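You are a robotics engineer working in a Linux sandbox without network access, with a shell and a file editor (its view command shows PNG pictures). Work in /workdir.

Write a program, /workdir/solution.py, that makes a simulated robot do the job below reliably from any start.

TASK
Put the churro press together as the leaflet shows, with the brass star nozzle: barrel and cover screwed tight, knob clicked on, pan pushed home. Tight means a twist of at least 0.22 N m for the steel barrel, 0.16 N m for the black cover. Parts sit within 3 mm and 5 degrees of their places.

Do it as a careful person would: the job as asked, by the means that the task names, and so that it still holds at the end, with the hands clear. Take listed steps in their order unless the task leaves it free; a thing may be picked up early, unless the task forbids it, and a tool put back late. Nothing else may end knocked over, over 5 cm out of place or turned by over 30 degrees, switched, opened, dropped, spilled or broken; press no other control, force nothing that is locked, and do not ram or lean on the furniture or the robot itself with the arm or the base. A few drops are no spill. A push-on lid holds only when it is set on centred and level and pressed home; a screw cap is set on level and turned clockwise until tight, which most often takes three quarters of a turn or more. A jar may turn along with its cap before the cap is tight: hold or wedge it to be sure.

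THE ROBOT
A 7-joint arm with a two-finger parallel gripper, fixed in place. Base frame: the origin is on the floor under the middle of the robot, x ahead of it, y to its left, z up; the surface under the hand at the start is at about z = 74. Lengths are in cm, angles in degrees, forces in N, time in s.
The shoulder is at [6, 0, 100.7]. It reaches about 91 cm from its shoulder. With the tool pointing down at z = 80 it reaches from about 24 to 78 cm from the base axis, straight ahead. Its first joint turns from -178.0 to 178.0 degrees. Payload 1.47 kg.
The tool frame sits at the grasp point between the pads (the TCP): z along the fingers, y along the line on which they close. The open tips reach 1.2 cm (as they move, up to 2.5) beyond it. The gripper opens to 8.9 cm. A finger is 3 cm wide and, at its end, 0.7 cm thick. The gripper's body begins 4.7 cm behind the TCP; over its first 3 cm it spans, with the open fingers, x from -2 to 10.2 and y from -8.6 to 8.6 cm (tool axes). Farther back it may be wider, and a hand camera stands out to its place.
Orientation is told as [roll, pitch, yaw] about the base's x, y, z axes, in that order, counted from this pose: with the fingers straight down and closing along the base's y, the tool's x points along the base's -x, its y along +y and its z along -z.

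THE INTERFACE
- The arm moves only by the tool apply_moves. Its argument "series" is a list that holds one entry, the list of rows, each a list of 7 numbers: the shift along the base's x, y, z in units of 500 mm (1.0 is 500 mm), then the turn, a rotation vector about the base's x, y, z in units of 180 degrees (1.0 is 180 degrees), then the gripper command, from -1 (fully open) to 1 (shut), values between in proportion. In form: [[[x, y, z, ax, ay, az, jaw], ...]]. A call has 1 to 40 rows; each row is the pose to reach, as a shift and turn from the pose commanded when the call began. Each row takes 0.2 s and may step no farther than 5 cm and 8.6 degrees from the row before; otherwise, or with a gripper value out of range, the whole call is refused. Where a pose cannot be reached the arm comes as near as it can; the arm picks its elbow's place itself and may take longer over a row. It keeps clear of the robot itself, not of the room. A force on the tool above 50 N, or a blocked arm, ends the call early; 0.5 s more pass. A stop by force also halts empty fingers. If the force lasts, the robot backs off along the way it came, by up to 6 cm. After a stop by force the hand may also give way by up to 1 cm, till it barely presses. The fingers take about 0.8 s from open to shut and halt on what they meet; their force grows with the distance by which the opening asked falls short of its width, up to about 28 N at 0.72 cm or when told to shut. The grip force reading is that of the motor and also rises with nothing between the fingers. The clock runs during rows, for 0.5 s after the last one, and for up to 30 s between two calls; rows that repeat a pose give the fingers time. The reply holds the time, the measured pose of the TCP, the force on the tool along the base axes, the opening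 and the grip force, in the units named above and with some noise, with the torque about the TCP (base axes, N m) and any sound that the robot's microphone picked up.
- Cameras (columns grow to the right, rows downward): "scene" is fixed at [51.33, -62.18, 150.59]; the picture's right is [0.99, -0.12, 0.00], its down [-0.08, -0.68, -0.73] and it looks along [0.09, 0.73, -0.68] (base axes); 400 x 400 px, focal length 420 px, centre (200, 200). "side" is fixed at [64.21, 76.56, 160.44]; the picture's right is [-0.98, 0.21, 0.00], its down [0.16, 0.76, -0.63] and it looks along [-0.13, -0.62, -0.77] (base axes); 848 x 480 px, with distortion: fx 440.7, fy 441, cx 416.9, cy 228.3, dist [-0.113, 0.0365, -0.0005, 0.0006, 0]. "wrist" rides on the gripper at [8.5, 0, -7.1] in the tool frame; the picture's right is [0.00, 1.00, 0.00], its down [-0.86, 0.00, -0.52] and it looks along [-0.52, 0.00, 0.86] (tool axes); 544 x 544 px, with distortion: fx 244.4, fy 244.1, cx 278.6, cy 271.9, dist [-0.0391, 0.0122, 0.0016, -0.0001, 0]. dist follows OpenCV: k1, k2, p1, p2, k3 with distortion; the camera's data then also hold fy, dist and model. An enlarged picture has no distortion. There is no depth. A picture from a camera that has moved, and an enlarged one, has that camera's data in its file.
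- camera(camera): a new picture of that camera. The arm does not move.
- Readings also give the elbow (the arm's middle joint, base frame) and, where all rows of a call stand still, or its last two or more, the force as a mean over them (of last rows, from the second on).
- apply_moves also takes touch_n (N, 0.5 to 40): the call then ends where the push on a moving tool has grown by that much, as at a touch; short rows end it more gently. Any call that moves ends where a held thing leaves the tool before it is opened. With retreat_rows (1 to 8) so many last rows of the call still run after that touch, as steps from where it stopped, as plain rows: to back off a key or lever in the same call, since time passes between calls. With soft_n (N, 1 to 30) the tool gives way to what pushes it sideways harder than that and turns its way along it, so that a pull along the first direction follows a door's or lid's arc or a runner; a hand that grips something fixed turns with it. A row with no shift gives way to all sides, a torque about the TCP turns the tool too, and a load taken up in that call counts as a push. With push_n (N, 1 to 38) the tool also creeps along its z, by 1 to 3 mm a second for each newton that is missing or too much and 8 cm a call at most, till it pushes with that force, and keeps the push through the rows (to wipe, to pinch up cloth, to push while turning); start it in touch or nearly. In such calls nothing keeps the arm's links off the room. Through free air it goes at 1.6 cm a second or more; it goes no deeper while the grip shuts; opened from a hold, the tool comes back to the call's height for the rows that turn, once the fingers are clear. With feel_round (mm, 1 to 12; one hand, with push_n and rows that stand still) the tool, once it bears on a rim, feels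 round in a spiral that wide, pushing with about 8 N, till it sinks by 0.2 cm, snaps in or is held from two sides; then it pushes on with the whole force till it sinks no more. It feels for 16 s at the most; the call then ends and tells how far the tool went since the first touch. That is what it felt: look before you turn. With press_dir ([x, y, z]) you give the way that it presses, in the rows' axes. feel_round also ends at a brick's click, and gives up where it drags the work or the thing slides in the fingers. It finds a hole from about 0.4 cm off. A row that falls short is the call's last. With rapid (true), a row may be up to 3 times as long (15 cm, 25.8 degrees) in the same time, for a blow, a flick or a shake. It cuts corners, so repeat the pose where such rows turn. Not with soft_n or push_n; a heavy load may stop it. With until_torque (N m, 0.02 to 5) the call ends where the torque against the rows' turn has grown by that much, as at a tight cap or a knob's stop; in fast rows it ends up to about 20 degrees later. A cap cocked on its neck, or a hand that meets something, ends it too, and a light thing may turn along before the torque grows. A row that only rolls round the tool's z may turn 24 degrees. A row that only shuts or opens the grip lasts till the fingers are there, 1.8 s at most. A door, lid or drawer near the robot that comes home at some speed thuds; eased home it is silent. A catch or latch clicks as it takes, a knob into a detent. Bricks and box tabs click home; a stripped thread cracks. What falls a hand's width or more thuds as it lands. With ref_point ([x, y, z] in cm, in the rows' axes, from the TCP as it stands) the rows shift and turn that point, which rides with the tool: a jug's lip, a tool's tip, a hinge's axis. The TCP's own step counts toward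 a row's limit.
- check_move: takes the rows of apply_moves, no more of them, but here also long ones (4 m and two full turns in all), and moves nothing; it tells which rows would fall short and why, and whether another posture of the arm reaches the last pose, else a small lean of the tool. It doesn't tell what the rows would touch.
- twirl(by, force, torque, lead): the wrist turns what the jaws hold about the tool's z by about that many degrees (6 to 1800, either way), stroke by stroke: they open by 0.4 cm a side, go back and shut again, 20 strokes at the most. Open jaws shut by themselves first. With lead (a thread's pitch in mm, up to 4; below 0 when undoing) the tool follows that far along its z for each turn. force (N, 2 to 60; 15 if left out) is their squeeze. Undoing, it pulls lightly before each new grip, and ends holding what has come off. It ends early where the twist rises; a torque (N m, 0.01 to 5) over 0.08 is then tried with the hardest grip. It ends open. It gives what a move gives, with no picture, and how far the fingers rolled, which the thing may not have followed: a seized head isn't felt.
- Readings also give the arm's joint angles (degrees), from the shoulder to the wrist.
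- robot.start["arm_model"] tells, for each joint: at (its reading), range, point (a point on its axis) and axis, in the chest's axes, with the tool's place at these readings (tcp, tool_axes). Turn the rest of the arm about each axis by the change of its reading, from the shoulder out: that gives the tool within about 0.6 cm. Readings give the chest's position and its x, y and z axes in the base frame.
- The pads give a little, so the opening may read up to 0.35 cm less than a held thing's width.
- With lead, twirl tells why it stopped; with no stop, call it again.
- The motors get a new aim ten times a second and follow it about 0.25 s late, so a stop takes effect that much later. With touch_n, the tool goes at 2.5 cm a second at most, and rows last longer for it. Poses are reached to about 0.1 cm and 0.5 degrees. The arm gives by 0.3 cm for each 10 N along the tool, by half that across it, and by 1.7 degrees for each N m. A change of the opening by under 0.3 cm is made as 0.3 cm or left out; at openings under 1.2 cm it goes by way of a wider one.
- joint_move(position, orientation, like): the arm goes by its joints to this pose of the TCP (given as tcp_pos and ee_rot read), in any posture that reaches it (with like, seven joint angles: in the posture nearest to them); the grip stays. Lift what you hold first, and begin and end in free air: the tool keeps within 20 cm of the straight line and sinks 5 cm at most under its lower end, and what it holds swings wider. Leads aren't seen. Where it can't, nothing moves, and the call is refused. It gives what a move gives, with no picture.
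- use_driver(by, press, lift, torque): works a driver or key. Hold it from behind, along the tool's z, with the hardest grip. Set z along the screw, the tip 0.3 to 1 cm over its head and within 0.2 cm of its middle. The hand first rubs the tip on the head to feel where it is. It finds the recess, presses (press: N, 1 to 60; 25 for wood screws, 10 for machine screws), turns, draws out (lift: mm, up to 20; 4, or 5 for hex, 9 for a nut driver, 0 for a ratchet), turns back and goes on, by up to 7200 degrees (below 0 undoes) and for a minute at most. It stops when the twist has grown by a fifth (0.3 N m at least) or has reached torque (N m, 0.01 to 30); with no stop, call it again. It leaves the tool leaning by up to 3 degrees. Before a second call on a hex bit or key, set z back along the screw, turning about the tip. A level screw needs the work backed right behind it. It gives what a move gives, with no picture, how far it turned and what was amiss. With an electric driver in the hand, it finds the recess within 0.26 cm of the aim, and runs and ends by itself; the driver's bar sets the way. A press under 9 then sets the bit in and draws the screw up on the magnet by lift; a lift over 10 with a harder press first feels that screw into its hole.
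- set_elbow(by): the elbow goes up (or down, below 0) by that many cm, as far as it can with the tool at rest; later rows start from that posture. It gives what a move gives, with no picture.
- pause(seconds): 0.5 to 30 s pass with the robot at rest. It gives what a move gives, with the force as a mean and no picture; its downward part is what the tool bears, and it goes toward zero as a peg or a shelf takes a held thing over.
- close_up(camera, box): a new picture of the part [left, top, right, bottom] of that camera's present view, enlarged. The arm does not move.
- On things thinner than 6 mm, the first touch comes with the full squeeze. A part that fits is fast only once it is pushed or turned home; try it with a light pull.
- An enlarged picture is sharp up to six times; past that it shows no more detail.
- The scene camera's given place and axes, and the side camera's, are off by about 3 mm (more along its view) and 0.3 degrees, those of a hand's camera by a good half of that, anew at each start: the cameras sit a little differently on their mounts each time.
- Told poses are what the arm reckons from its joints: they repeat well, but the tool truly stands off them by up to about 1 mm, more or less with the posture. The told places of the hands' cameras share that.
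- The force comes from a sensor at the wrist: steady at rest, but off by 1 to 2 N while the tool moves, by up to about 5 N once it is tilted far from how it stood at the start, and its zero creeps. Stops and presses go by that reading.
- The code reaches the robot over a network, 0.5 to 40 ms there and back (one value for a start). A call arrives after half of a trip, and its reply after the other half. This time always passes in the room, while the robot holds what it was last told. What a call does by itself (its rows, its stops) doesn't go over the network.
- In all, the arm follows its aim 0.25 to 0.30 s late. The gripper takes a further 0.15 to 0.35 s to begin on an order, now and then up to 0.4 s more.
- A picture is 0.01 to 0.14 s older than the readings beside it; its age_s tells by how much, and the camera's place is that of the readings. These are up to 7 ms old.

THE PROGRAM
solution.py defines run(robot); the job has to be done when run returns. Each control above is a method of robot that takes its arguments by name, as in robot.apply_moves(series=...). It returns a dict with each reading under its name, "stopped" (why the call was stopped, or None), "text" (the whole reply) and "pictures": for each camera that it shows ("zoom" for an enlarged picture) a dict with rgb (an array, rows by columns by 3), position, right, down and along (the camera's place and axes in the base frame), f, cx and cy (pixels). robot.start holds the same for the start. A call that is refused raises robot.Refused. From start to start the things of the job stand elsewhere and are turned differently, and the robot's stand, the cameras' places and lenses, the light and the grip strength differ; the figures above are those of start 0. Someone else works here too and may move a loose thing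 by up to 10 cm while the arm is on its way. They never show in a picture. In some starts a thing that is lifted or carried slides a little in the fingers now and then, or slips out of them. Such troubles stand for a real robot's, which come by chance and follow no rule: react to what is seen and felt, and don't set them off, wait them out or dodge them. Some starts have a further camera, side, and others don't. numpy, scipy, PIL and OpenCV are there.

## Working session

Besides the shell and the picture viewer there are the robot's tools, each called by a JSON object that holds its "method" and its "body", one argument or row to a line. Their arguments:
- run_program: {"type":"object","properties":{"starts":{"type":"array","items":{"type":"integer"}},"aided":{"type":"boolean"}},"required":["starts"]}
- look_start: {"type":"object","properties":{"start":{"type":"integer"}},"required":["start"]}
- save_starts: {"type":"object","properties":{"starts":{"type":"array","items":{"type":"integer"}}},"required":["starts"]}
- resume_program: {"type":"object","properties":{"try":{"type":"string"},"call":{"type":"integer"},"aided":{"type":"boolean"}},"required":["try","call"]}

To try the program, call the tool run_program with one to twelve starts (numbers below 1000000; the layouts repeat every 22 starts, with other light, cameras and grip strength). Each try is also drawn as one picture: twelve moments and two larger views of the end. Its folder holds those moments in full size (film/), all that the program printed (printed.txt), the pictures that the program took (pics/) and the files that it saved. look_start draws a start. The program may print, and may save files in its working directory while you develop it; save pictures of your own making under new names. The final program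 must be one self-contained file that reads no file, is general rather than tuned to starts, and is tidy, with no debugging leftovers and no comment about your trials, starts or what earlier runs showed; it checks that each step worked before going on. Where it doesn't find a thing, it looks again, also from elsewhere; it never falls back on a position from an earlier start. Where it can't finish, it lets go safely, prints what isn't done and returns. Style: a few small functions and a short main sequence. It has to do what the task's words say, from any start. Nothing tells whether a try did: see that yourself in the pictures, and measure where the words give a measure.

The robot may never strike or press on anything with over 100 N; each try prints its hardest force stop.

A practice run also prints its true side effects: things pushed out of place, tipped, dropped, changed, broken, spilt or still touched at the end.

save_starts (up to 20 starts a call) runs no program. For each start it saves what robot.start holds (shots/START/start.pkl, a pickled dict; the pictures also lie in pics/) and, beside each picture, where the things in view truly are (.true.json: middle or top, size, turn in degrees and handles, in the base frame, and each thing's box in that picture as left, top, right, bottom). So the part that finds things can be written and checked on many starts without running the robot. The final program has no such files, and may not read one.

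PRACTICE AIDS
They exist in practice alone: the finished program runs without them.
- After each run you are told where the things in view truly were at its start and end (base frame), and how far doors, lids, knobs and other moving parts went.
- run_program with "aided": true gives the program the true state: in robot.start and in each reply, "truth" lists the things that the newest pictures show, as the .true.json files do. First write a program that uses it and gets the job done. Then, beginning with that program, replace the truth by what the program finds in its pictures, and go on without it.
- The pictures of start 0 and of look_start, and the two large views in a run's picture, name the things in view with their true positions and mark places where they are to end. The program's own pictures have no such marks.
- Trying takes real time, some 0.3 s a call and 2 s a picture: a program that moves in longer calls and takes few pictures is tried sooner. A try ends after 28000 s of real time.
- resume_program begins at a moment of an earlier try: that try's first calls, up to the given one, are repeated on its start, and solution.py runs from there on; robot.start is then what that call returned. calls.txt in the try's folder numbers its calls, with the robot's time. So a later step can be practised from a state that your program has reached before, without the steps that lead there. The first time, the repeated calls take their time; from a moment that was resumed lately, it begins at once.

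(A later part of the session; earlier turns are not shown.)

```bash
cd /workdir && wc -l src/*.py x_log.py && cat src/a_geometry.py src/b_things.py src/c_arm.py
```

```text
  225 src/a_geometry.py
   71 src/b_things.py
  169 src/c_arm.py
  224 src/d_vision.py
  168 src/e_scene.py
  146 src/f_plan.py
  132 src/g_moves.py
   96 src/h_hands.py
  148 src/i_steps.py
   86 x_log.py
 1465 total
"""Assemble the churro press: nozzle, gasket, barrel, plunger, cover, palm disc, knob, pan.

Every thing is found by fitting its shape to the wrist camera's pictures. Lengths are in cm,
angles in degrees, forces in N; a pose is a 4 x 4 matrix in the robot's base frame.
"""
import copy
import itertools
from dataclasses import dataclass
from functools import cache, cached_property

import cv2
import numpy as np
from numpy.lib.stride_tricks import sliding_window_view
from scipy.ndimage import gaussian_filter1d
from scipy.spatial.transform import Rotation

TABLE = 74.0
X, Y, UP = np.eye(3)
STILL = np.zeros(6)


class Setback(Exception):
    """A step did not work out; looking again and repeating it may help."""


# ---------------------------------------------------------------- geometry

def shift(x=0.0, y=0.0, z=0.0):
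    pose = np.eye(4)
    pose[:3, 3] = x, y, z
    return pose


def turn(axis, degrees=1.0):
    pose = np.eye(4)
    pose[:3, :3] = cv2.Rodrigues(np.radians(degrees) * np.asarray(axis, float))[0]
    return pose


def inverse(pose):
    return np.linalg.inv(pose)


def carry(pose, points):
    return np.asarray(points, float) @ pose[:3, :3].T + pose[:3, 3]


def unit(vectors):
    return vectors / (np.linalg.norm(vectors, axis=-1, keepdims=True) + 1e-12)


def turn_between(start, end):
    """Rotation vector, in degrees, that takes one pose's axes to the other's."""
    return Rotation.from_matrix(end[:3, :3] @ start[:3, :3].T).as_rotvec(degrees=True)


def distance(a, b):
    return np.linalg.norm(a[:3, 3] - b[:3, 3])


def tilt(pose):
    return np.degrees(np.arccos(np.clip(pose[2, 2], -1, 1)))


def heading(vector):
    return np.degrees(np.arctan2(vector[1], vector[0]))


def about(point, motion):
    return shift(*point) @ motion @ shift(*-np.asarray(point))


def box(x, y, z):
    """A block, as (middle, half sizes, radius of rounding), from its three ranges."""
    low, high = np.sort([x, y, z], axis=1).T
    return [*(low + high) / 2, *(high - low) / 2, 0.0]


def drum(radius, low, high, core=(0.0, 0.0)):
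    return [0.0, 0.0, (low + high) / 2, *core, (high - low) / 2, radius]


def skin(blocks, spacing):
    """Points spread over the surface of some blocks."""
    points = []
    for block in np.array(blocks):
        half = block[3:6] + [block[6], block[6], 0]
        axes = [np.linspace(-h, h, 2 + int(2 * h / spacing)) for h in half]
        grid = np.stack(np.meshgrid(*axes), -1).reshape(-1, 3)
        grid = grid[(np.abs(grid) > half - 1e-6).any(1)]
        core = np.clip(grid[:, :2], -block[3:5], block[3:5])
        out = grid[:, :2] - core
        grid[:, :2] = core + unit(out) * np.minimum(np.hypot(*out.T), block[6])[:, None]
        points.append(grid + block[:3])
    return np.vstack(points)


class Solids:
    """Blocks placed in the room, to keep clear of and to tell what they hide."""

    def __init__(self, placed):
        poses = np.array([pose for pose, blocks in placed for _ in blocks])
        self.blocks = np.vstack([blocks for _, blocks in placed])
        self.axes = poses[:, :3, :3]
        self.middles = poses[:, :3, 3] + np.einsum("bij,bj->bi", self.axes, self.blocks[:, :3])

    def distances(self, points, which=slice(None)):
        local = np.abs((points[None] - self.middles[which, None]) @ self.axes[which])
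        x, y, z = np.moveaxis(local - self.blocks[which, None, 3:6], -1, 0)
        side = np.hypot(np.maximum(x, 0), np.maximum(y, 0)) + np.minimum(np.maximum(x, y), 0)
        side -= self.blocks[which, 6:]
        return np.hypot(np.maximum(side, 0), np.maximum(z, 0)) + np.minimum(np.maximum(side, z), 0)

    def distance(self, points):
        return self.distances(points).min(0)

    def room(self, points, enough=4.0):
        """The least distance to any of some points, as far as it is not more than enough."""
        middle = points.mean(0, keepdims=True)
        near = self.distances(middle)[:, 0] < np.linalg.norm(points - middle, axis=1).max() + enough
        return self.distances(points, near).min(initial=enough)

    def hide(self, points, eye):
        length = np.linalg.norm(eye - points, axis=1)
        way = (eye - points) / length[:, None]
        gone = np.full(len(points), 0.3)
        hidden = np.zeros(len(points), bool)
        for _ in range(30):
            live = np.flatnonzero(~hidden & (gone < length - 2.5))
            if not len(live):
                break
            free = self.distance(points[live] + gone[live, None] * way[live])
            hidden[live] = free < -0.02
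            gone[live] += np.maximum(free, 0.25)
        return hidden


class Shape:
    """An outline (radius, height) swept round an upright axis, or round a core rectangle.

    The blocks are a coarser form of it, the leans are the ways in which it can lie on a level surface.
    """

    CELL = 0.02

    def __init__(self, outline, blocks, tone, leans=(0,), core=(0.0, 0.0)):
        self.outline, self.core = np.array(outline, float), np.array(core)
        self.blocks, self.tone, self.leans = blocks, tone, leans
        self.round = not any(core)
        self.radius, self.height = self.outline.max(0)
        self.middle = np.array([0, 0, self.height / 2])
        self.span = np.hypot(np.linalg.norm(core) + self.radius, self.height / 2)
        self.spacing = min(self.span / 12, 0.4)
        self.skin = skin(blocks, 0.9)
        self.sides = np.roll(self.outline, -1, axis=0) - self.outline
        ways = zip(self.outline, unit(np.roll(self.sides, 1, axis=0)), unit(self.sides))
        self.corners = [(*self.ring(*corner, self.spacing), before, after) for corner, before, after in ways if corner[0] > 0]
        self.faces = np.vstack([self.ring(*corner + step * side, 3 * self.spacing)[0]
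                                for corner, side in zip(self.outline, self.sides)
                                for step in self.steps(side, 3 * self.spacing)])
        section = np.zeros((int(self.height / self.CELL) + 6, int(self.radius / self.CELL) + 4), np.uint8)
        cv2.fillPoly(section, [np.int32(self.outline / self.CELL + [0.5, 2.5])], 1)
        self.section = cv2.erode(section, np.ones((3, 3), np.uint8)) > 0

    @staticmethod
    def steps(side, spacing):
        count = 1 + int(np.hypot(*side) / spacing)
        return (np.arange(count)[:, None] + 0.5) / count

    def ring(self, radius, height, spacing):
        """Points and directions along the level ring through a point of the outline."""
        angles = np.linspace(0, 2 * np.pi, 4 * (1 + int(1.57 * radius / spacing)), endpoint=False) + 0.01
        out = np.c_[np.cos(angles), np.sin(angles)]
        flat, along = [radius * out + np.sign(out) * self.core], [out[:, ::-1] * [-1, 1]]
        for axis, sign in itertools.product((0, 1), (-1, 1)):
            run = np.arange(-self.core[axis], self.core[axis], spacing)
            side = np.c_[run, np.full(len(run), sign * (self.core[1 - axis] + radius))]
            flat.append(side[:, ::1 - 2 * axis])
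            along.append(np.tile(np.eye(2)[axis], (len(run), 1)))
        flat, along = np.vstack(flat), np.vstack(along)
        return np.c_[flat, np.full(len(flat), height)], np.c_[along, np.zeros(len(flat))]

    def rims(self, eye):
        """Points and directions round the outline's corners; a blunt corner shows only against what lies behind it."""
        for points, along, before, after in self.corners:
            if before @ after > 0.56:
                out = along[:, [1, 0, 2]] * [1, -1, 0]
                first, second = (((dz * out - dr * UP) * (eye - points)).sum(1) > 0 for dr, dz in (before, after))
                points, along = points[first != second], along[first != second]
            yield points, along

    def flanks(self, eye):
        """Points and directions along the lines where a round surface turns away from the eye."""
        for (r, z), (dr, dz) in zip(self.outline, self.sides):
            cosine = (r + dr * (eye[2] - z) / dz) / (np.hypot(*eye[:2]) + 1e-9) if dz > 0 else 2
            if self.round and abs(cosine) < 1:
                steps = self.steps((dr, dz), self.spacing)
                for angle in np.arctan2(eye[1], eye[0]) + np.arccos(cosine) * np.array([-1, 1]):
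                    out = np.array([np.cos(angle), np.sin(angle), 0])
                    along = dr * out + dz * UP
                    yield r * out + z * UP + steps * along, np.tile(unit(along), (len(steps), 1))

    def shows(self, points, eye):
        """Which points of the surface the shape itself does not hide from the eye."""
        rays = points[:, None] + np.linspace(0.35, (2 * self.span) ** 0.5, 56)[:, None] ** 2 * unit(eye - points)[:, None]
        radii = np.hypot(*(np.maximum(np.abs(rays[..., i]) - self.core[i], 0) for i in (0, 1)))
        rows = np.clip(np.int32(rays[..., 2] / self.CELL + 2.5), 0, self.section.shape[0] - 1)
        columns = np.minimum(np.int32(radii / self.CELL + 0.5), self.section.shape[1] - 1)
        return ~self.section[rows, columns].any(1)

    def edges(self, eye):
        """The edges that an eye, given in the shape's own frame, can see."""
        points, along = (np.vstack(part) for part in zip(*self.rims(eye), *self.flanks(eye)))
        seen = self.shows(points, eye)
        return points[seen], along[seen]

    def lowest(self, pose):
        radii, heights = self.outline.T
        x, y, z = pose[2, :3]
        return pose[2, 3] + (heights * z - radii * np.hypot(x, y)).min() - self.core @ np.abs([x, y])

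    def resting(self, x, y, level, lean=0.0, yaw=0.0):
        """The pose with the middle over (x, y) and the lowest point on the given level."""
        pose = turn(UP, yaw) @ turn(Y, lean) @ shift(*-self.middle)
        return shift(x, y, level - self.lowest(pose)) @ pose
# ---------------------------------------------------------------- the things

# Tones: middle and spread of log(red / green), log(blue / green), log(brightness), all against the table's.
BRASS = (0.4, -1.2, -0.4), (0.3, 0.5, 2.0)
WOOD = (0.4, -0.58, -0.1), (0.13, 0.2, 0.7)
ORANGE = (0.85, -0.56, -0.4), (0.45, 0.32, 1.1)
RED = (1.1, -0.15, -0.5), (0.55, 0.25, 1.0)
BLACK = (0.13, -0.08, -1.3), (0.25, 0.25, 0.7)
GREY = (0.15, -0.12, 0.0), (0.12, 0.13, 1.2)
PAPER = (0.21, -0.2, 0.0), (0.09, 0.1, 0.7)
BARE = (0.0, 0.0, 0.0), (0.12, 0.1, 0.6)

SHAPES = {
    "nozzle": Shape([(0, 0), (0.85, 0), (1.25, 2.24), (2.145, 2.22), (2.147, 3.18), (1.252, 3.2), (0, 1.2)],
                    [drum(1.1, 0, 2.2), drum(2.15, 2.2, 3.2)], BRASS, (0, 59, 180)),
    "gasket": Shape([(2.205, 0.01), (2.597, 0.02), (2.595, 0.98), (2.202, 1.0)], [drum(2.6, 0, 1)], ORANGE, (0, 90)),
    "barrel": Shape([(2.7, 0), (2.97, 0.03), (2.95, 2.55), (2.5, 2.56), (2.5, 9.47), (2.15, 9.5), (2.15, 2.2), (2.7, 2.2)],
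                    [drum(3.0, 0, 2.6), drum(2.5, 2.6, 9.5)], GREY, (0, 94, 180)),
    "plunger": Shape([(0, 0), (2.1, 0.04), (2.1, 1.27), (0.7, 1.28), (0.7, 10.37), (0.4, 10.45), (0.4, 13.0), (0, 13.1)],
                     [drum(2.1, 0, 1.3), drum(0.7, 1.3, 10.4), drum(0.4, 10.4, 13.1)], GREY, (0, 98)),
    "cover": Shape([(2.55, 0), (2.89, 0.06), (2.89, 1.67), (0.76, 1.7), (0.76, 1.1), (2.55, 1.1)],
                   [drum(2.9, 0, 1.7)], BLACK, (0, 90, 180)),
    "disc": Shape([(0.45, 0), (2.7, 0.07), (2.7, 1.36), (0.45, 1.4)], [drum(2.7, 0, 1.4)], WOOD, (0, 90)),
    "knob": Shape([(0, 0), (1.093, 0.07), (1.093, 1.66), (0.686, 2.2), (0, 2.2)], [drum(1.1, 0, 2.2)], RED, (0, 90)),
    "pan": Shape([(0, 0), (0.58, 0.1), (0.6, 1.77), (0.45, 1.8), (0.3, 0.2), (0, 0.15)],
                 [drum(0.6, 0, 1.8, (4.65, 2.1))], GREY, (0, 180), (4.65, 2.1)),
    "nozzle block": Shape([(0, 0), (0.1, 0.02), (0.1, 2.58), (0, 2.6)], [drum(0.1, 0, 3.7, (6.9, 2.7))], WOOD, (0,), (6.9, 2.7)),
}

# The stand's frame: on the table under the boss, with x the way in which the pan goes in.
PLATE_TOP, PLATE_MIDDLE, BOSS_TOP = 0.6, -4.1, 7.39
PLATE = Shape([(0, 0), (0.1, 0.02), (0.1, 0.55), (0, PLATE_TOP)], [drum(0.1, 0, PLATE_TOP, (8.9, 6.9))], RED, (0,), (8.9, 6.9))
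BOSS = Shape([(1.32, 0), (2.6, 0.05), (2.58, 1.08), (1.32, 1.1)], [drum(2.65, 0, 1.1)], GREY)
BORE = Shape([(1.327, 0), (1.328, 0), (1.327, 0.001)], [drum(1.4, 0, 0.001)], GREY)
MOUTH = Shape([(2.15, 0), (2.151, 0), (2.15, 0.001)], [drum(2.3, 0, 0.001)], GREY)
PIN = Shape([(0, 0), (0.7, 0), (0.7, 0.95), (0.4, 1.0), (0.4, 3.65), (0, 3.7)], [drum(0.7, 0, 1.0), drum(0.4, 1.0, 3.7)], GREY)
STAND = [box((-3.3, 3.3), (-5, 5), (5.4, 6.2)), drum(2.65, 6.2, BOSS_TOP), box((3.2, 3.7), (-2.9, 2.9), (0, 2.2)),
         *[box((-1.8, 1.8), (3.8 * side, 5 * side), (0, 5.4)) for side in (-1, 1)],
         *[box((-3, 3), (2.83 * side, 3.3 * side), (0, 1.2)) for side in (-1, 1)]]

LEAFLET_WIDTH, LEAFLET_LEAN = 42, 28
LEAFLET = [box((0, 10), (-22, 22), (0, 31))]
FURNITURE = [(shift(z=TABLE), [box((-200, 200), (-200, 200), (-50, 0))])]


@dataclass(frozen=True)
class Part:
    width: float  # between the pads
    grips: tuple  # points by which it may be taken
    mate: tuple  # what it is lined up with: name, shape and height over that thing's foot
    entry: float  # height of its foot over the table where it meets the press
    seat: float  # the same once it is set on
    home: float  # the same once it is pressed or screwed down
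    twist: float = 0.0  # N m with which it is screwed down
    leans: range = range(-170, 181, 10)  # of the tool against the part's axis
    rolls: tuple = (0,)  # by which the closing pads may tip it up


PARTS = {
    "nozzle": Part(4.3, ((0, 0, 2.8),), ("stand", BORE, BOSS_TOP), BOSS_TOP, 5.19, 5.19),
    "gasket": Part(0.97, ((0, 2.1, 0.95), (0, -2.1, 0.95)), ("nozzle", SHAPES["nozzle"], 0), 8.4, 8.05, BOSS_TOP,
                   leans=(0,), rolls=(0, -8, 8, -16, 16)),
    "barrel": Part(5.0, ((0, 0, 7.3), (0, 0, 6.3)), ("gasket", SHAPES["gasket"], 0), 8.4, 6.9, 6.35, twist=0.3),
    "plunger": Part(1.4, ((0, 0, 9.4), (0, 0, 5.0)), ("barrel", MOUTH, 9.5), 15.85, 8.4, 8.4),
    "cover": Part(5.8, ((0, 0, 1.1),), ("barrel", MOUTH, 9.5), 21.5, 15.35, 14.75, twist=0.22),
    "disc": Part(5.4, ((0, 0, 0.85),), ("plunger", PIN, 9.4), 21.5, 18.9, 18.9),
    "knob": Part(2.2, ((0, 0, 0.85),), ("plunger", PIN, 9.4), 21.5, 20.45, 20.35),
    "pan": Part(5.4, ((-3.2, 0, 1.1), (3.2, 0, 1.1), (0, 0, 1.1)), (), *[PLATE_TOP] * 3, rolls=(0, -8, 8)),
}
PAN_HOME, PAN_RUN = -2.0, 7.2
THREAD_PITCH = 0.2
# ---------------------------------------------------------------- the arm

FULL_GAP = 8.88
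PAD = 1.55
FINGERS_DOWN = turn(Y, 180)
CAMERA = np.array([8.5, 0.0, -7.1])
CAMERA_LEAN = 31.3


def tip_reach(gap):
    """How far the finger tips stand beyond the TCP at an opening."""
    return np.sqrt(5.5 ** 2 - (gap / 2 - 0.9) ** 2) - 2.97


def finger_blocks(gap):
    tip, blocks = tip_reach(gap), []
    elbow = np.interp(gap, [0, 5.3, FULL_GAP], [5.3, 7.5, 8.7])
    for side in (-1, 1):
        blocks += [box((-PAD, PAD), (side * gap / 2, side * (gap / 2 + 0.7)), (tip - 4.1, tip)),
                   box((-0.9, 0.9), (side * (gap / 2 + 0.7), side * (gap / 2 + 1.4)), (tip - 5.5, tip - 0.9)),
                   box((-0.9, 0.9), (side * (gap / 2 + 1.4), side * (gap / 2 + 3.0)), (-7.0, tip - 4.4)),
                   box((-0.8, 0.8), (side * (gap / 2 + 3.0), side * elbow), (-8.5, tip - 5.9))]
    return blocks


PALM = [box((-2.3, 2.3), (-5.2, 5.2), (-8.0, -4.7)), box((-3.7, 3.7), (-5.2, 5.2), (-18.0, -8.0)),
        box((-5.7, -3.2), (-1.8, 1.8), (-12.2, -8.2))]
CAMERA_BODY = [box((8.0, 11.3), (-1.3, 1.3), (-10.4, -6.8)), box((3.7, 8.0), (-0.5, 0.5), (-13.0, -9.0))]
HAND_SKIN = np.vstack([skin(PALM + CAMERA_BODY, 1.1), (0, 0, -4.7)])


@cache
def finger_skin(gap):
    return skin(finger_blocks(gap), 0.8)


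def tool_axes(yaw, lean=0.0):
    """Fingers down, the camera out along the yaw, and the finger tips swung that way by the lean."""
    return turn(UP, yaw + 180) @ turn(Y, lean) @ FINGERS_DOWN


class Kinematics:
    """Postures of the arm with the elbow up, and the room that its links take."""

    def __init__(self, start):
        model, chest = start["arm_model"], np.array(start["chest position"])
        self.zero = np.array(model["at"])
        self.limits = (np.array(model["range"]) + [4, -4]).T
        self.points, self.axes = np.array(model["point"]) + chest, unit(np.array(model["axis"]))
        self.tool = shift(*(model["tcp"] + chest))
        self.tool[:3, :3] = Rotation.from_matrix(np.transpose(model["tool_axes"])).as_matrix()
        self.shoulder, _, _, elbow, _, wrist, flange = self.points
        self.length = np.linalg.norm(elbow - self.shoulder) + np.linalg.norm(wrist - elbow)
        x, y, self.wrist_back = carry(inverse(self.tool), wrist)
        self.wrist_aside = np.hypot(x, y)

    def forward(self, joints):
        rotation, origin, points, axes = np.eye(3), np.zeros(3), [], []
        for angle, point, axis in zip(np.radians(joints - self.zero), self.points, self.axes):
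            points.append(rotation @ point + origin)
            axes.append(rotation @ axis)
            rotation = rotation @ cv2.Rodrigues(angle * axis)[0]
            origin = points[-1] - rotation @ point
        moved = shift(*origin)
        moved[:3, :3] = rotation
        return moved @ self.tool, np.array(points), np.array(axes)

    def slack(self, pose):
        """How much reach is left at a pose of the tool, or at each of many."""
        x, y, z = np.einsum("...ij,...i->j...", pose[..., :3, :3], self.shoulder - pose[..., :3, 3])
        return self.length - np.hypot(np.hypot(x, y) - self.wrist_aside, z - self.wrist_back)

    def solve(self, pose, joints=None):
        if self.slack(pose) < 0.25:
            return None
        if joints is None:
            bearing = heading(carry(pose, self.wrist_back * UP) - self.shoulder)
            camera_side = heading(np.cross(pose[:3, 1], -UP))
            joints = np.array([bearing, 30, 0, 95, 0, 55, (bearing - camera_side + 180) % 360 - 180])
        for _ in range(30):
            at, points, axes = self.forward(joints)
            error = np.r_[pose[:3, 3] - at[:3, 3], 20 * np.radians(turn_between(at, pose))]
            if np.linalg.norm(error) < 0.03:
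                return joints
            jacobian = np.vstack([np.cross(axes, at[:3, 3] - points).T, 20 * axes.T]) * [1, 1, 0.3, 1, 1, 1, 1]
            step = jacobian.T @ np.linalg.solve(jacobian @ jacobian.T + 0.3 * np.eye(6), error)
            step = np.degrees(step) * [1, 1, 0.3, 1, 1, 1, 1]
            joints = np.clip(joints + step / max(1, np.abs(step).max() / 25), *self.limits)
        return None

    def links(self, joints):
        """The tool's pose, and balls that cover the wrist and the forearm."""
        pose, points, axes = self.forward(joints)
        wrist, ahead, aside = points[5], axes[4], axes[5]
        offsets = [(0, 0), (0, -4), (-6, -5), (-12, -3), (-18, 0), (-25, 0)]
        balls = [wrist + a * ahead + b * aside for a, b in offsets]
        return pose, np.vstack([balls, points[3], carry(pose, [[0, 0, -20], [0, 0, -25]])])


class Arm:
    """The robot's controls, in terms of poses."""

    def __init__(self, robot):
        self.robot, self.reading = robot, robot.start
        self.kinematics = Kinematics(robot.start)
        self.jaw, self.clicked = -1.0, False
        picture = robot.start["pictures"]["wrist"]
        self.lens = View.of(picture, np.zeros(3))
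        self.picture_size = len(picture["rgb"])
        self.first_pose, self.distortion = self.pose, picture["dist"][:2]

    @property
    def pose(self):
        pose = shift(*self.reading["tcp_pos"])
        pose[:3, :3] = Rotation.from_euler("xyz", self.reading["ee_rot"], degrees=True).as_matrix()
        return pose @ FINGERS_DOWN

    @property
    def gap(self):
        return self.reading["finger_gap"]

    @property
    def joints(self):
        return np.array(self.reading["joint angles"])

    def wrist_pixels(self, points):
        """Where points fall in the wrist camera's plain, distorted picture."""
        flat = self.lens.project(carry(self.first_pose @ inverse(self.pose), points)) - self.lens.centre
        square = np.minimum(np.square(flat / self.lens.focal).sum(1, keepdims=True), 2)
        return self.lens.centre + flat * (1 + self.distortion[0] * square + self.distortion[1] * square ** 2)

    def ask(self, control, **arguments):
        try:
            return getattr(self.robot, control)(**arguments)
        except self.robot.Refused as refusal:
            raise Setback(f"{control} was refused: {refusal}") from None

    def call(self, control, **arguments):
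        self.reading = self.ask(control, **arguments)
        self.clicked |= any(sound in self.reading["text"] for sound in ("snap", "click"))
        return self.reading

    def rows(self, steps, **options):
        """Run rows of (shift, turn); tells whether the call ran to its end."""
        rows = [[*(np.array(s[:3]) / 50).tolist(), *(np.array(s[3:]) / 180).tolist(), self.jaw] for s in steps]
        return not self.call("apply_moves", series=[rows], **options)["stopped"]

    def slide(self, goal, pace=2.0, **options):
        """Go straight to a pose, by so many cm a row; tells whether nothing stopped the arm."""
        way = np.r_[goal[:3, 3] - self.pose[:3, 3], turn_between(self.pose, goal)]
        count = int(min(38, 1 + max(np.linalg.norm(way[:3]) / pace, np.linalg.norm(way[3:]) / 6)))
        return self.rows([way * min(1, i / count) for i in range(1, count + 2)], **options)

    def swing(self, joints):
        """Go to a posture by the joints, through free air, in stages short enough to be foreseen."""
        stages = 1 + int((np.abs(joints - self.joints) / [70, 30, 40, 30, 40, 40, 120]).max())
        for stage in np.linspace(self.joints, joints, stages + 1)[1:]:
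            pose = self.kinematics.forward(stage)[0] @ inverse(FINGERS_DOWN)
            angles = Rotation.from_matrix(pose[:3, :3]).as_euler("xyz", degrees=True)
            self.call("joint_move", position=pose[:3, 3].tolist(), orientation=angles.tolist(), like=stage.tolist())
            if self.reading["stopped"]:
                raise Setback(f"the arm was stopped on its way: {self.reading['stopped']}")

    def grip(self, gap):
        self.jaw = float(np.clip(1 - 2 * gap / FULL_GAP, -1, 1))
        self.rows([STILL] * 3)

    def push_down(self, force, rows, **options):
        self.rows([STILL] * rows, push_n=force, press_dir=[0, 0, -1], **options)
```

```bash
cd /workdir && cat src/d_vision.py
```

```text
# ---------------------------------------------------------------- pictures

class View:
    """A picture without distortion, with the camera's true place."""

    def __init__(self, image, camera, focal, centre, white):
        self.image, self.camera, self.focal, self.centre, self.white = image, camera, focal, centre, white
        self.eye, self.size, self.tones = camera[:3, 3], np.array(image.shape[1::-1]), {}

    @classmethod
    def of(cls, picture, mount_error, white=None):
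        image, focal = picture["rgb"].astype(np.float32), picture["f"]
        centre = np.array([picture["cx"], picture["cy"]]) - 0.5
        if picture.get("dist") is not None:
            lens = np.array([[focal, 0, centre[0]], [0, picture["fy"], centre[1]], [0, 0, 1]])
            plain = np.array([[focal, 0, centre[0]], [0, focal, centre[1]], [0, 0, 1]])
            image = cv2.undistort(image, lens, np.array(picture["dist"]), None, plain)
        camera = shift(*picture["position"])
        camera[:3, :3] = Rotation.from_matrix(np.c_[picture["right"], picture["down"], picture["along"]]).as_matrix()
        return cls(image, camera @ shift(*mount_error), focal, centre, white)

    def project(self, points):
        local = (points - self.eye) @ self.camera[:3, :3]
        return self.centre + self.focal * local[..., :2] / np.maximum(local[..., 2:], 0.1)

    def on_level(self, pixels, level):
        flat = (np.asarray(pixels) - self.centre) / self.focal
        rays = flat @ self.camera[:3, :2].T + self.camera[:3, 2]
        return self.eye + rays * (level - self.eye[2]) / np.minimum(rays[..., 2:], -0.01)

    def scale_at(self, point):
        """Pixels to the cm."""
        return self.focal / max((point - self.eye) @ self.camera[:3, 2], 1.0)

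    def holds(self, pixels):
        return ((pixels > 2) & (pixels < self.size - 3)).all(-1)

    def reduced(self, point, scale):
        """The picture at no more than about so many pixels to the cm at a point."""
        factor = scale / self.scale_at(point)
        if factor > 0.8:
            return self
        image = cv2.resize(self.image, None, fx=factor, fy=factor, interpolation=cv2.INTER_AREA)
        return View(image, self.camera, self.focal * factor, (self.centre + 0.5) * factor - 0.5, self.white)

    @cached_property
    def colours(self):
        red, green, blue = np.moveaxis(np.log(cv2.GaussianBlur(self.image, (0, 0), 0.7) + 4), -1, 0)
        return np.stack([red - green, blue - green, (red + green + blue) / 3], -1)

    def likeness(self, tone):
        if tone not in self.tones:
            self.tones[tone] = np.exp(-0.5 * np.square(np.square((self.colours - self.white - tone[0]) / tone[1])).sum(-1))
        return self.tones[tone]

    def covered(self, placed):
        """Mask of the pixels that some placed blocks fill."""
        mask = np.zeros(self.size[::-1], np.uint8)
        for pose, blocks in placed:
            for block in blocks:
                points = carry(pose, skin([block], 0.4 * max(block[3:])))
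                points = points[(points - self.eye) @ self.camera[:3, 2] > 1]
                if len(points) > 2:
                    cv2.fillConvexPoly(mask, cv2.convexHull(np.int32(self.project(points))), 1)
        return cv2.dilate(mask, np.ones((5, 5), np.uint8)) > 0

    @cached_property
    def grain(self):
        """Edges as complex numbers: the angle is twice that of the gradient, the size nears 1 where it is clear."""
        logs = np.log(cv2.GaussianBlur(self.image, (0, 0), 0.7) + 15)
        slopes = (cv2.Sobel(logs, -1, 1, 0) + 1j * cv2.Sobel(logs, -1, 0, 1)) / 8
        return (slopes ** 2).mean(-1) / ((np.abs(slopes) ** 2).mean(-1) + 0.03 ** 2)

    def outline(self, shape, pose, solids=None):
        """A shape's edge points in view, their pixels, the normals there, and the share that is in view."""
        points, along = shape.edges(carry(inverse(pose), self.eye))
        placed = carry(pose, points)
        pixels = self.project(placed)
        normals = unit(self.project(carry(pose, points + 0.01 * along)) - pixels)[:, ::-1] * [1, -1]
        seen = self.holds(pixels)
        if solids:
            seen &= ~solids.hide(placed, self.eye)
        return points[seen], pixels[seen], normals[seen], seen.sum() / max(len(seen), 1)

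    def nearest_edges(self, pixels, normals, reach):
        """How far along its normal the best edge lies from each pixel, and how clear it is."""
        steps = np.arange(-reach - 2, reach + 2.1, 0.5)
        lines = pixels[:, None] + steps[:, None] * normals[:, None]
        sideways = normals[:, None, ::-1] * [1, -1]
        profiles = np.mean([cv2.remap(self.image, np.float32(lines + s * sideways), None, cv2.INTER_LINEAR,
                                      borderMode=cv2.BORDER_REPLICATE) for s in (-2, -1, 0, 1, 2)], 0)
        slopes = np.linalg.norm(gaussian_filter1d(profiles, 2, axis=1, order=1), axis=2)
        before, here, after = slopes[:, 3:-5], slopes[:, 4:-4], slopes[:, 5:-3]
        merit = np.sqrt(here) * np.exp(-(steps[4:-4] / reach) ** 2) * (here > before) * (here >= after)
        best = np.arange(len(pixels)), merit.argmax(1)
        between = (after - before)[best] / (np.abs(2 * here - before - after)[best] + 1e-6)
        contrast = (merit[best] > 0) * here[best] / (0.006 * (profiles.mean((1, 2)) + 40))
        return steps[4:-4][best[1]] + 0.25 * np.clip(between, -1, 1), contrast ** 2 / (1 + contrast ** 2)


def sum_over(field, pixels, weights, reach):
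    """Weighted mean of a field at some pixels, for every shift of them within the reach."""
    windows = sliding_window_view(np.pad(field, reach), (2 * reach + 1,) * 2)
    columns, rows = np.int32(pixels + 0.5).T
    return np.real(np.tensordot(weights, windows[rows, columns], 1)) / len(pixels)


def match(view, shape, pose, reach, solids=None):
    """Shift a pose, by up to the reach, to where edges and colour agree best; gives (score, pose).

    The shift is level, unless the camera looks almost level itself.
    """
    _, pixels, normals, share = view.outline(shape, pose, solids)
    faces = carry(pose, shape.faces[shape.shows(shape.faces, carry(inverse(pose), view.eye))])
    if solids:
        faces = faces[~solids.hide(faces, view.eye)]
    faces = view.project(faces)
    faces = faces[view.holds(faces)]
    if share < 0.3 or len(faces) < 3 or len(pixels) < 10:
        return 0.0, pose
    middle = carry(pose, shape.middle)
    reach = int(reach * view.scale_at(middle))
    edges = sum_over(view.grain, pixels, (normals @ [1, -1j]) ** 2, reach)
    scores = edges * (0.3 + 0.7 * sum_over(view.likeness(shape.tone), faces, np.ones(len(faces)), reach)) * min(1, share + 0.3)
    best = np.array(np.unravel_index(scores.argmax(), scores.shape))[::-1] - reach
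    if unit(view.eye - middle)[2] < 0.4:
        return scores.max(), shift(*view.camera[:3, :2] @ best / view.scale_at(middle)) @ pose
    return scores.max(), shift(*view.on_level(view.project(middle) + best, middle[2]) - middle) @ pose


def refine(view, shape, pose, doubt, solids=None, reach=0.25, axes=np.eye(3)):
    """Fit a pose to the edges; doubt bounds its shift and turn along the axes. Gives (agreement, pose)."""
    middle, first = carry(pose, shape.middle), pose
    scale, change = view.scale_at(middle), np.zeros(6)

    def changed(by):
        return shift(*axes @ by[:3]) @ about(middle, turn(axes @ by[3:])) @ first

    for width in np.geomspace(max(reach * scale, 3), 2.5, 5):
        points, pixels, normals, share = view.outline(shape, pose, solids)
        if len(points) < 15:
            return 0.0, pose
        offsets, clear = view.nearest_edges(pixels, normals, round(width))
        targets = (pixels * normals).sum(1) + offsets

        def misses(by):
            return (view.project(carry(changed(by), points)) * normals).sum(1) - targets

        slopes = np.array([misses(change + step) - misses(change) for step in 0.01 * np.eye(6)]).T / 0.01
        for narrowing in (0.6, 0.4, 0.3, 0.3):
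            miss = misses(change)
            weights = clear / (1 + (miss / (narrowing * width)) ** 2) ** 2 * 30 / len(points) / (0.3 * width) ** 2
            normal = slopes.T * weights @ slopes + np.diag(1 / np.square(doubt))
            change = change - np.linalg.solve(normal, slopes.T @ (weights * miss) + change / np.square(doubt))
        pose = changed(change)
    return np.mean(clear * (np.abs(misses(change)) < max(1.2, 0.03 * scale))), pose


def likely_spots(view, shape, allowed, count):
    """Places where a shape's colour and edges gather."""
    size = 0.6 * shape.span * view.scale_at(view.on_level(view.centre, TABLE))
    tone = view.likeness(shape.tone) * allowed
    evidence = cv2.GaussianBlur(np.float32(tone), (0, 0), size / 2)
    evidence *= cv2.GaussianBlur(np.float32(np.abs(view.grain) * tone), (0, 0), size / 2)
    floor = max(0.002, 0.05 * evidence.max())
    for _ in range(count):
        _, peak, _, spot = cv2.minMaxLoc(evidence)
        if peak < floor:
            return
        cv2.circle(evidence, spot, int(2 * size), 0, -1)
        yield view.on_level(spot, TABLE + min(shape.height / 2, 2.5))


def ways_to_lie(shape):
    for lean in shape.leans:
        period = 360 if lean % 180 else 1 if shape.round else 180
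        for yaw in range(0, period, 15 if shape.span > 4 else 30):
            yield lean, yaw


def detect(view, shape, spot, level_at, solids, reach=1.0):
    """The best way in which a thing can be at rest near a spot; gives (score, pose)."""
    found = []
    guesses = [match(view, shape, shape.resting(*spot[:2], level_at(spot), *way), reach + 0.6 * shape.span)
               for way in ways_to_lie(shape)]
    for _, pose in sorted(guesses, key=lambda guess: -guess[0])[:4]:
        middle = carry(pose, shape.middle)
        settled = view.on_level(view.project(middle), middle[2] + level_at(middle) - shape.lowest(pose))
        pose = match(view, shape, shift(*settled - middle) @ pose, 1.0, solids)[1]
        pose = refine(view, shape, pose, (0.5, 0.5, 0.02, 0.1, 0.1, 10), solids, 0.6)[1]
        found.append((match(view, shape, pose, 0.15, solids)[0] * (1 if tilt(pose) < 5 else 0.9), pose))
    return max(found, key=lambda guess: guess[0])


def table_colour(view):
    """The colour of the table in an overview: that of its bluer pixels."""
    colours = view.colours[:view.size[1] // 2].reshape(-1, 3)
    blueness = colours[:, 1] - colours[:, 0]
    return np.median(colours[blueness > np.percentile(blueness, 95) - 0.15], axis=0)


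def table_corners(view):
    """The pixels at the corners of the stretch of table that an overview shows."""
    bare = cv2.morphologyEx(np.uint8(view.likeness(BARE) > 0.5), cv2.MORPH_OPEN, np.ones((7, 7), np.uint8))
    patches = cv2.findContours(bare, cv2.RETR_EXTERNAL, cv2.CHAIN_APPROX_SIMPLE)[0]
    return cv2.convexHull(max(patches, key=cv2.contourArea))[:, 0] if patches else np.int32([view.centre])


def table_mask(view):
    return cv2.fillConvexPoly(np.zeros(view.size[::-1], np.uint8), table_corners(view), 1) > 0


def leaflet_foot(view):
    """The long straight border between table and paper; gives (score, pose of its middle)."""
    ahead, across = np.meshgrid(np.arange(65, 110, 0.25), np.arange(-60, 60, 0.5), indexing="ij")
    grid, found = np.stack([ahead, across, np.full_like(ahead, TABLE)], -1), []
    for yaw in range(-30, 31):
        turned = about((85, 0, 0), turn(UP, yaw))
        pixels = np.float32(view.project(carry(turned, grid)))
        bare, paper = (cv2.blur(cv2.remap(np.float32(view.likeness(tone)), pixels, None, cv2.INTER_LINEAR), (1, 4))
                       for tone in (BARE, PAPER))
        border = cv2.blur(np.roll(bare, 2, axis=0) * np.roll(paper, -2, axis=0), (2 * LEAFLET_WIDTH, 1))
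        found.append((border.max(), turned @ shift(*grid[np.unravel_index(border.argmax(), border.shape)])))
    return max(found, key=lambda guess: guess[0])
```

```bash
cd /workdir && cat src/e_scene.py
```

```text
# ---------------------------------------------------------------- what is where

OVERVIEWS = [(50, 32), (72, 7), (50, -18)]
MORE_OVERVIEWS = [(68, -25), (68, 38), (42, 5), (58, 10), (42, -30), (42, 45)]
FAINT, FAIR = 0.18, 0.28  # scores of a match
SURE = 0.45  # agreement of a fit

# How far a pose may be off: shifts and turns.
LEVEL = (0.5, 0.5, 0.001, 0.01, 0.01, 10)
RESTING = (0.5, 0.5, 0.1, 0.01, 0.01, 10)
ASKEW = (0.5, 0.5, 0.3, 8, 8, 10)
FREE = (0.5, 0.5, 0.5, 0.01, 0.01, 0.01)
IN_HAND = (0.3, 0.1, 0.3, 2, 4, 1)


class Scene:
    """The things as last seen, and the looking that keeps them up to date."""

    def __init__(self, arm):
        self.arm = arm
        self.mount_error, self.white, self.view = np.zeros(3), None, None
        self.table = self.stand = self.leaflet = None
        self.loose, self.fitted = {}, {}
        self.held = self.in_hand = self.plan = None
        self.shunned = []

    def placed(self, but=()):
        """Every known thing that is not in the hand, as (pose, blocks)."""
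        things = {**self.loose, **self.fitted}
        placed = [(pose, SHAPES[name].blocks) for name, pose in things.items() if name not in but]
        if self.stand is not None:
            pieces = {"stand": (self.stand, STAND), "plate": (self.stand @ shift(PLATE_MIDDLE), PLATE.blocks)}
            placed += [piece for name, piece in pieces.items() if name not in but]
        if self.leaflet is not None:
            placed.append((self.leaflet, LEAFLET))
        return placed

    def hand(self):
        return [(self.arm.pose, PALM + finger_blocks(self.arm.gap))]

    def screens(self, but=()):
        """What may hide a thing from the camera."""
        held = [(self.arm.pose @ self.in_hand, SHAPES[self.held].blocks)] if self.held not in (None, *but) else []
        return Solids(self.hand() + held + self.placed(but))

    def level_at(self, point):
        if self.stand is not None:
            x, y, _ = carry(inverse(self.stand), point)
            if abs(x - PLATE_MIDDLE) < 9 and abs(y) < 7:
                return TABLE + PLATE_TOP
        return TABLE

    def inside_table(self, point):
        return cv2.pointPolygonTest(self.table, (float(point[0]), float(point[1])), True)

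    def picture(self):
        picture = self.arm.ask("camera", camera="wrist")["pictures"]["wrist"]
        view = View.of(picture, self.mount_error, self.white)
        if self.white is None:
            self.white = view.white = table_colour(view)
        return view

    def close_up(self, points, margin):
        """An enlarged picture that holds some points."""
        pixels = self.arm.wrist_pixels(np.vstack([points + margin * way for way in (X, -X, Y, -Y)]))
        size = self.arm.picture_size
        half = np.clip(np.ptp(pixels, axis=0).max() / 2, size / 12, size / 2)
        middle = np.clip((pixels.min(0) + pixels.max(0)) / 2, half, size - half)
        picture = self.arm.ask("close_up", camera="wrist", box=[int(value) for value in (*middle - half, *middle + half)])
        self.view = View.of(picture["pictures"]["zoom"], self.mount_error, self.white)
        return self.view

    def measure(self, name, shape, pose, doubt, reach=1.0, axes=np.eye(3)):
        """Fit a shape that is within the reach of a pose to a close-up; gives (agreement, pose)."""
        view, screens = self.close_up(carry(pose, shape.skin), reach), self.screens((name,))
        coarse = view.reduced(carry(pose, shape.middle), 40 / shape.span ** 0.5)
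        pose = match(coarse, shape, pose, reach, screens)[1]
        pose = refine(coarse, shape, pose, doubt, screens, 0.3, axes)[1]
        return refine(view, shape, pose, doubt, screens, 0.1, axes)

    def inspect(self, name, pose):
        """Tell from a close-up how a thing lies near a pose; gives (score, pose)."""
        shape, screens = SHAPES[name], self.screens((name,))
        view = self.close_up(carry(pose, shape.skin), 2.5)
        coarse = view.reduced(carry(pose, shape.middle), 30 / shape.span ** 0.5)
        if shape.lowest(pose) > TABLE + 3:
            pose = match(coarse, shape, pose, 1.0, screens)[1]
        else:
            pose = detect(coarse, shape, carry(pose, shape.middle), self.level_at, screens)[1]
        fits = [refine(view, shape, pose, RESTING, screens, 0.2),
                refine(view, shape, refine(coarse, shape, pose, ASKEW, screens, 0.6)[1], ASKEW, screens, 0.2)]
        agreement, pose = fits[int(fits[1][0] > fits[0][0] + 0.15)]
        return agreement * match(coarse, shape, pose, 0.2, screens)[0] * self.has_room(name, pose), pose

    def has_room(self, name, pose):
        """Whether a thing could lie in a pose: up on the press, or neither in nor on top of another thing."""
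        points = carry(pose, SHAPES[name].skin)
        points[:, 2] = SHAPES[name].lowest(pose) + 0.9
        others = Solids(FURNITURE + self.placed((name,)))
        return points[0, 2] > TABLE + 4 or np.mean(others.distance(points) < -0.05) < 0.3

    def search(self, view, name, on_stand=False):
        """Guesses, as (score, pose), of where a thing lies in an overview, away from the known things."""
        shape, but = SHAPES[name], (name, "stand", "plate") if on_stand else (name,)
        allowed = table_mask(view) & ~view.covered(view.hand + self.placed(but))
        screens = Solids(view.hand + self.placed((name,)))
        guesses = [detect(view, shape, spot, self.level_at, screens) for spot in likely_spots(view, shape, allowed, 4)]
        return sorted((guess for guess in guesses if self.has_room(name, guess[1])), key=lambda guess: -guess[0])[:2]

    def take_stock(self, views, names):
        """Find things in some overviews; the surest claims its place first."""
        guesses = {name: self.best_guess(views, name) for name in names}
        while guesses:
            name = max(guesses, key=lambda key: guesses[key][0])
            score, pose = guesses.pop(name)
            if score < FAIR:
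                return
            self.loose[name] = pose
            taken = Solids([(pose, SHAPES[name].blocks)])
            for other, (_, guess) in guesses.items():
                if guess is not None and taken.distance(carry(guess, SHAPES[other].skin)).min() < 0:
                    guesses[other] = self.best_guess(views, other)

    def best_guess(self, views, name):
        guesses = [pose for view in views for _, pose in self.search(view, name)]
        return max([(0.0, None)] + [(self.support(views, name, pose) or 0.0, pose) for pose in guesses], key=lambda guess: guess[0])

    def support(self, views, name, pose):
        """How well the overviews that show a pose bear it out; None if none shows it."""
        shape, scores = SHAPES[name], []
        for view in views:
            screens = Solids(view.hand + self.placed((name,)))
            if view.outline(shape, pose, screens)[3] > 0.6:
                scores.append(match(view, shape, pose, 0.6, screens)[0])
        return np.mean(scores) if scores else None

    def refresh(self, view):
        """Look for the things that are missing, or that an overview does not show where they were."""
        doubted = {name: pose for name, pose in self.loose.items() if (self.support([view], name, pose) or 1) < FAINT}
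        self.loose = {name: pose for name, pose in self.loose.items() if name not in doubted}
        self.take_stock([view], [name for name in SHAPES if name not in (*self.loose, *self.fitted)])
        self.loose = doubted | self.loose

    def overview(self):
        view = self.picture()
        view.hand = self.hand()
        return view

    def find_table(self, views):
        corners = np.vstack([view.on_level(table_corners(view), TABLE)[:, :2] for view in views])
        self.table = cv2.convexHull(np.float32(corners))

    def find_stand(self, views):
        found = [(0.0, None)]
        for view in views:
            screens = Solids(view.hand)
            for spot in likely_spots(view, PLATE, table_mask(view), 2):
                score, plate = detect(view, PLATE, spot, lambda _: TABLE, screens)
                for yaw in (0, 180):
                    stand = shift(*plate[:2, 3], TABLE) @ turn(UP, heading(plate[:, 0]) + yaw) @ shift(-PLATE_MIDDLE)
                    found.append((score * match(view, BOSS, stand @ shift(z=BOSS_TOP - BOSS.height), 0.8, screens)[0], stand))
        score, stand = max(found, key=lambda guess: guess[0])
        self.stand = stand if score > FAIR ** 2 else None
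        return self.stand is not None

    def find_leaflet(self, views):
        score, foot = max((leaflet_foot(view) for view in views), key=lambda guess: guess[0])
        self.leaflet = foot @ turn(Y, LEAFLET_LEAN) if score > 0.15 else None
```

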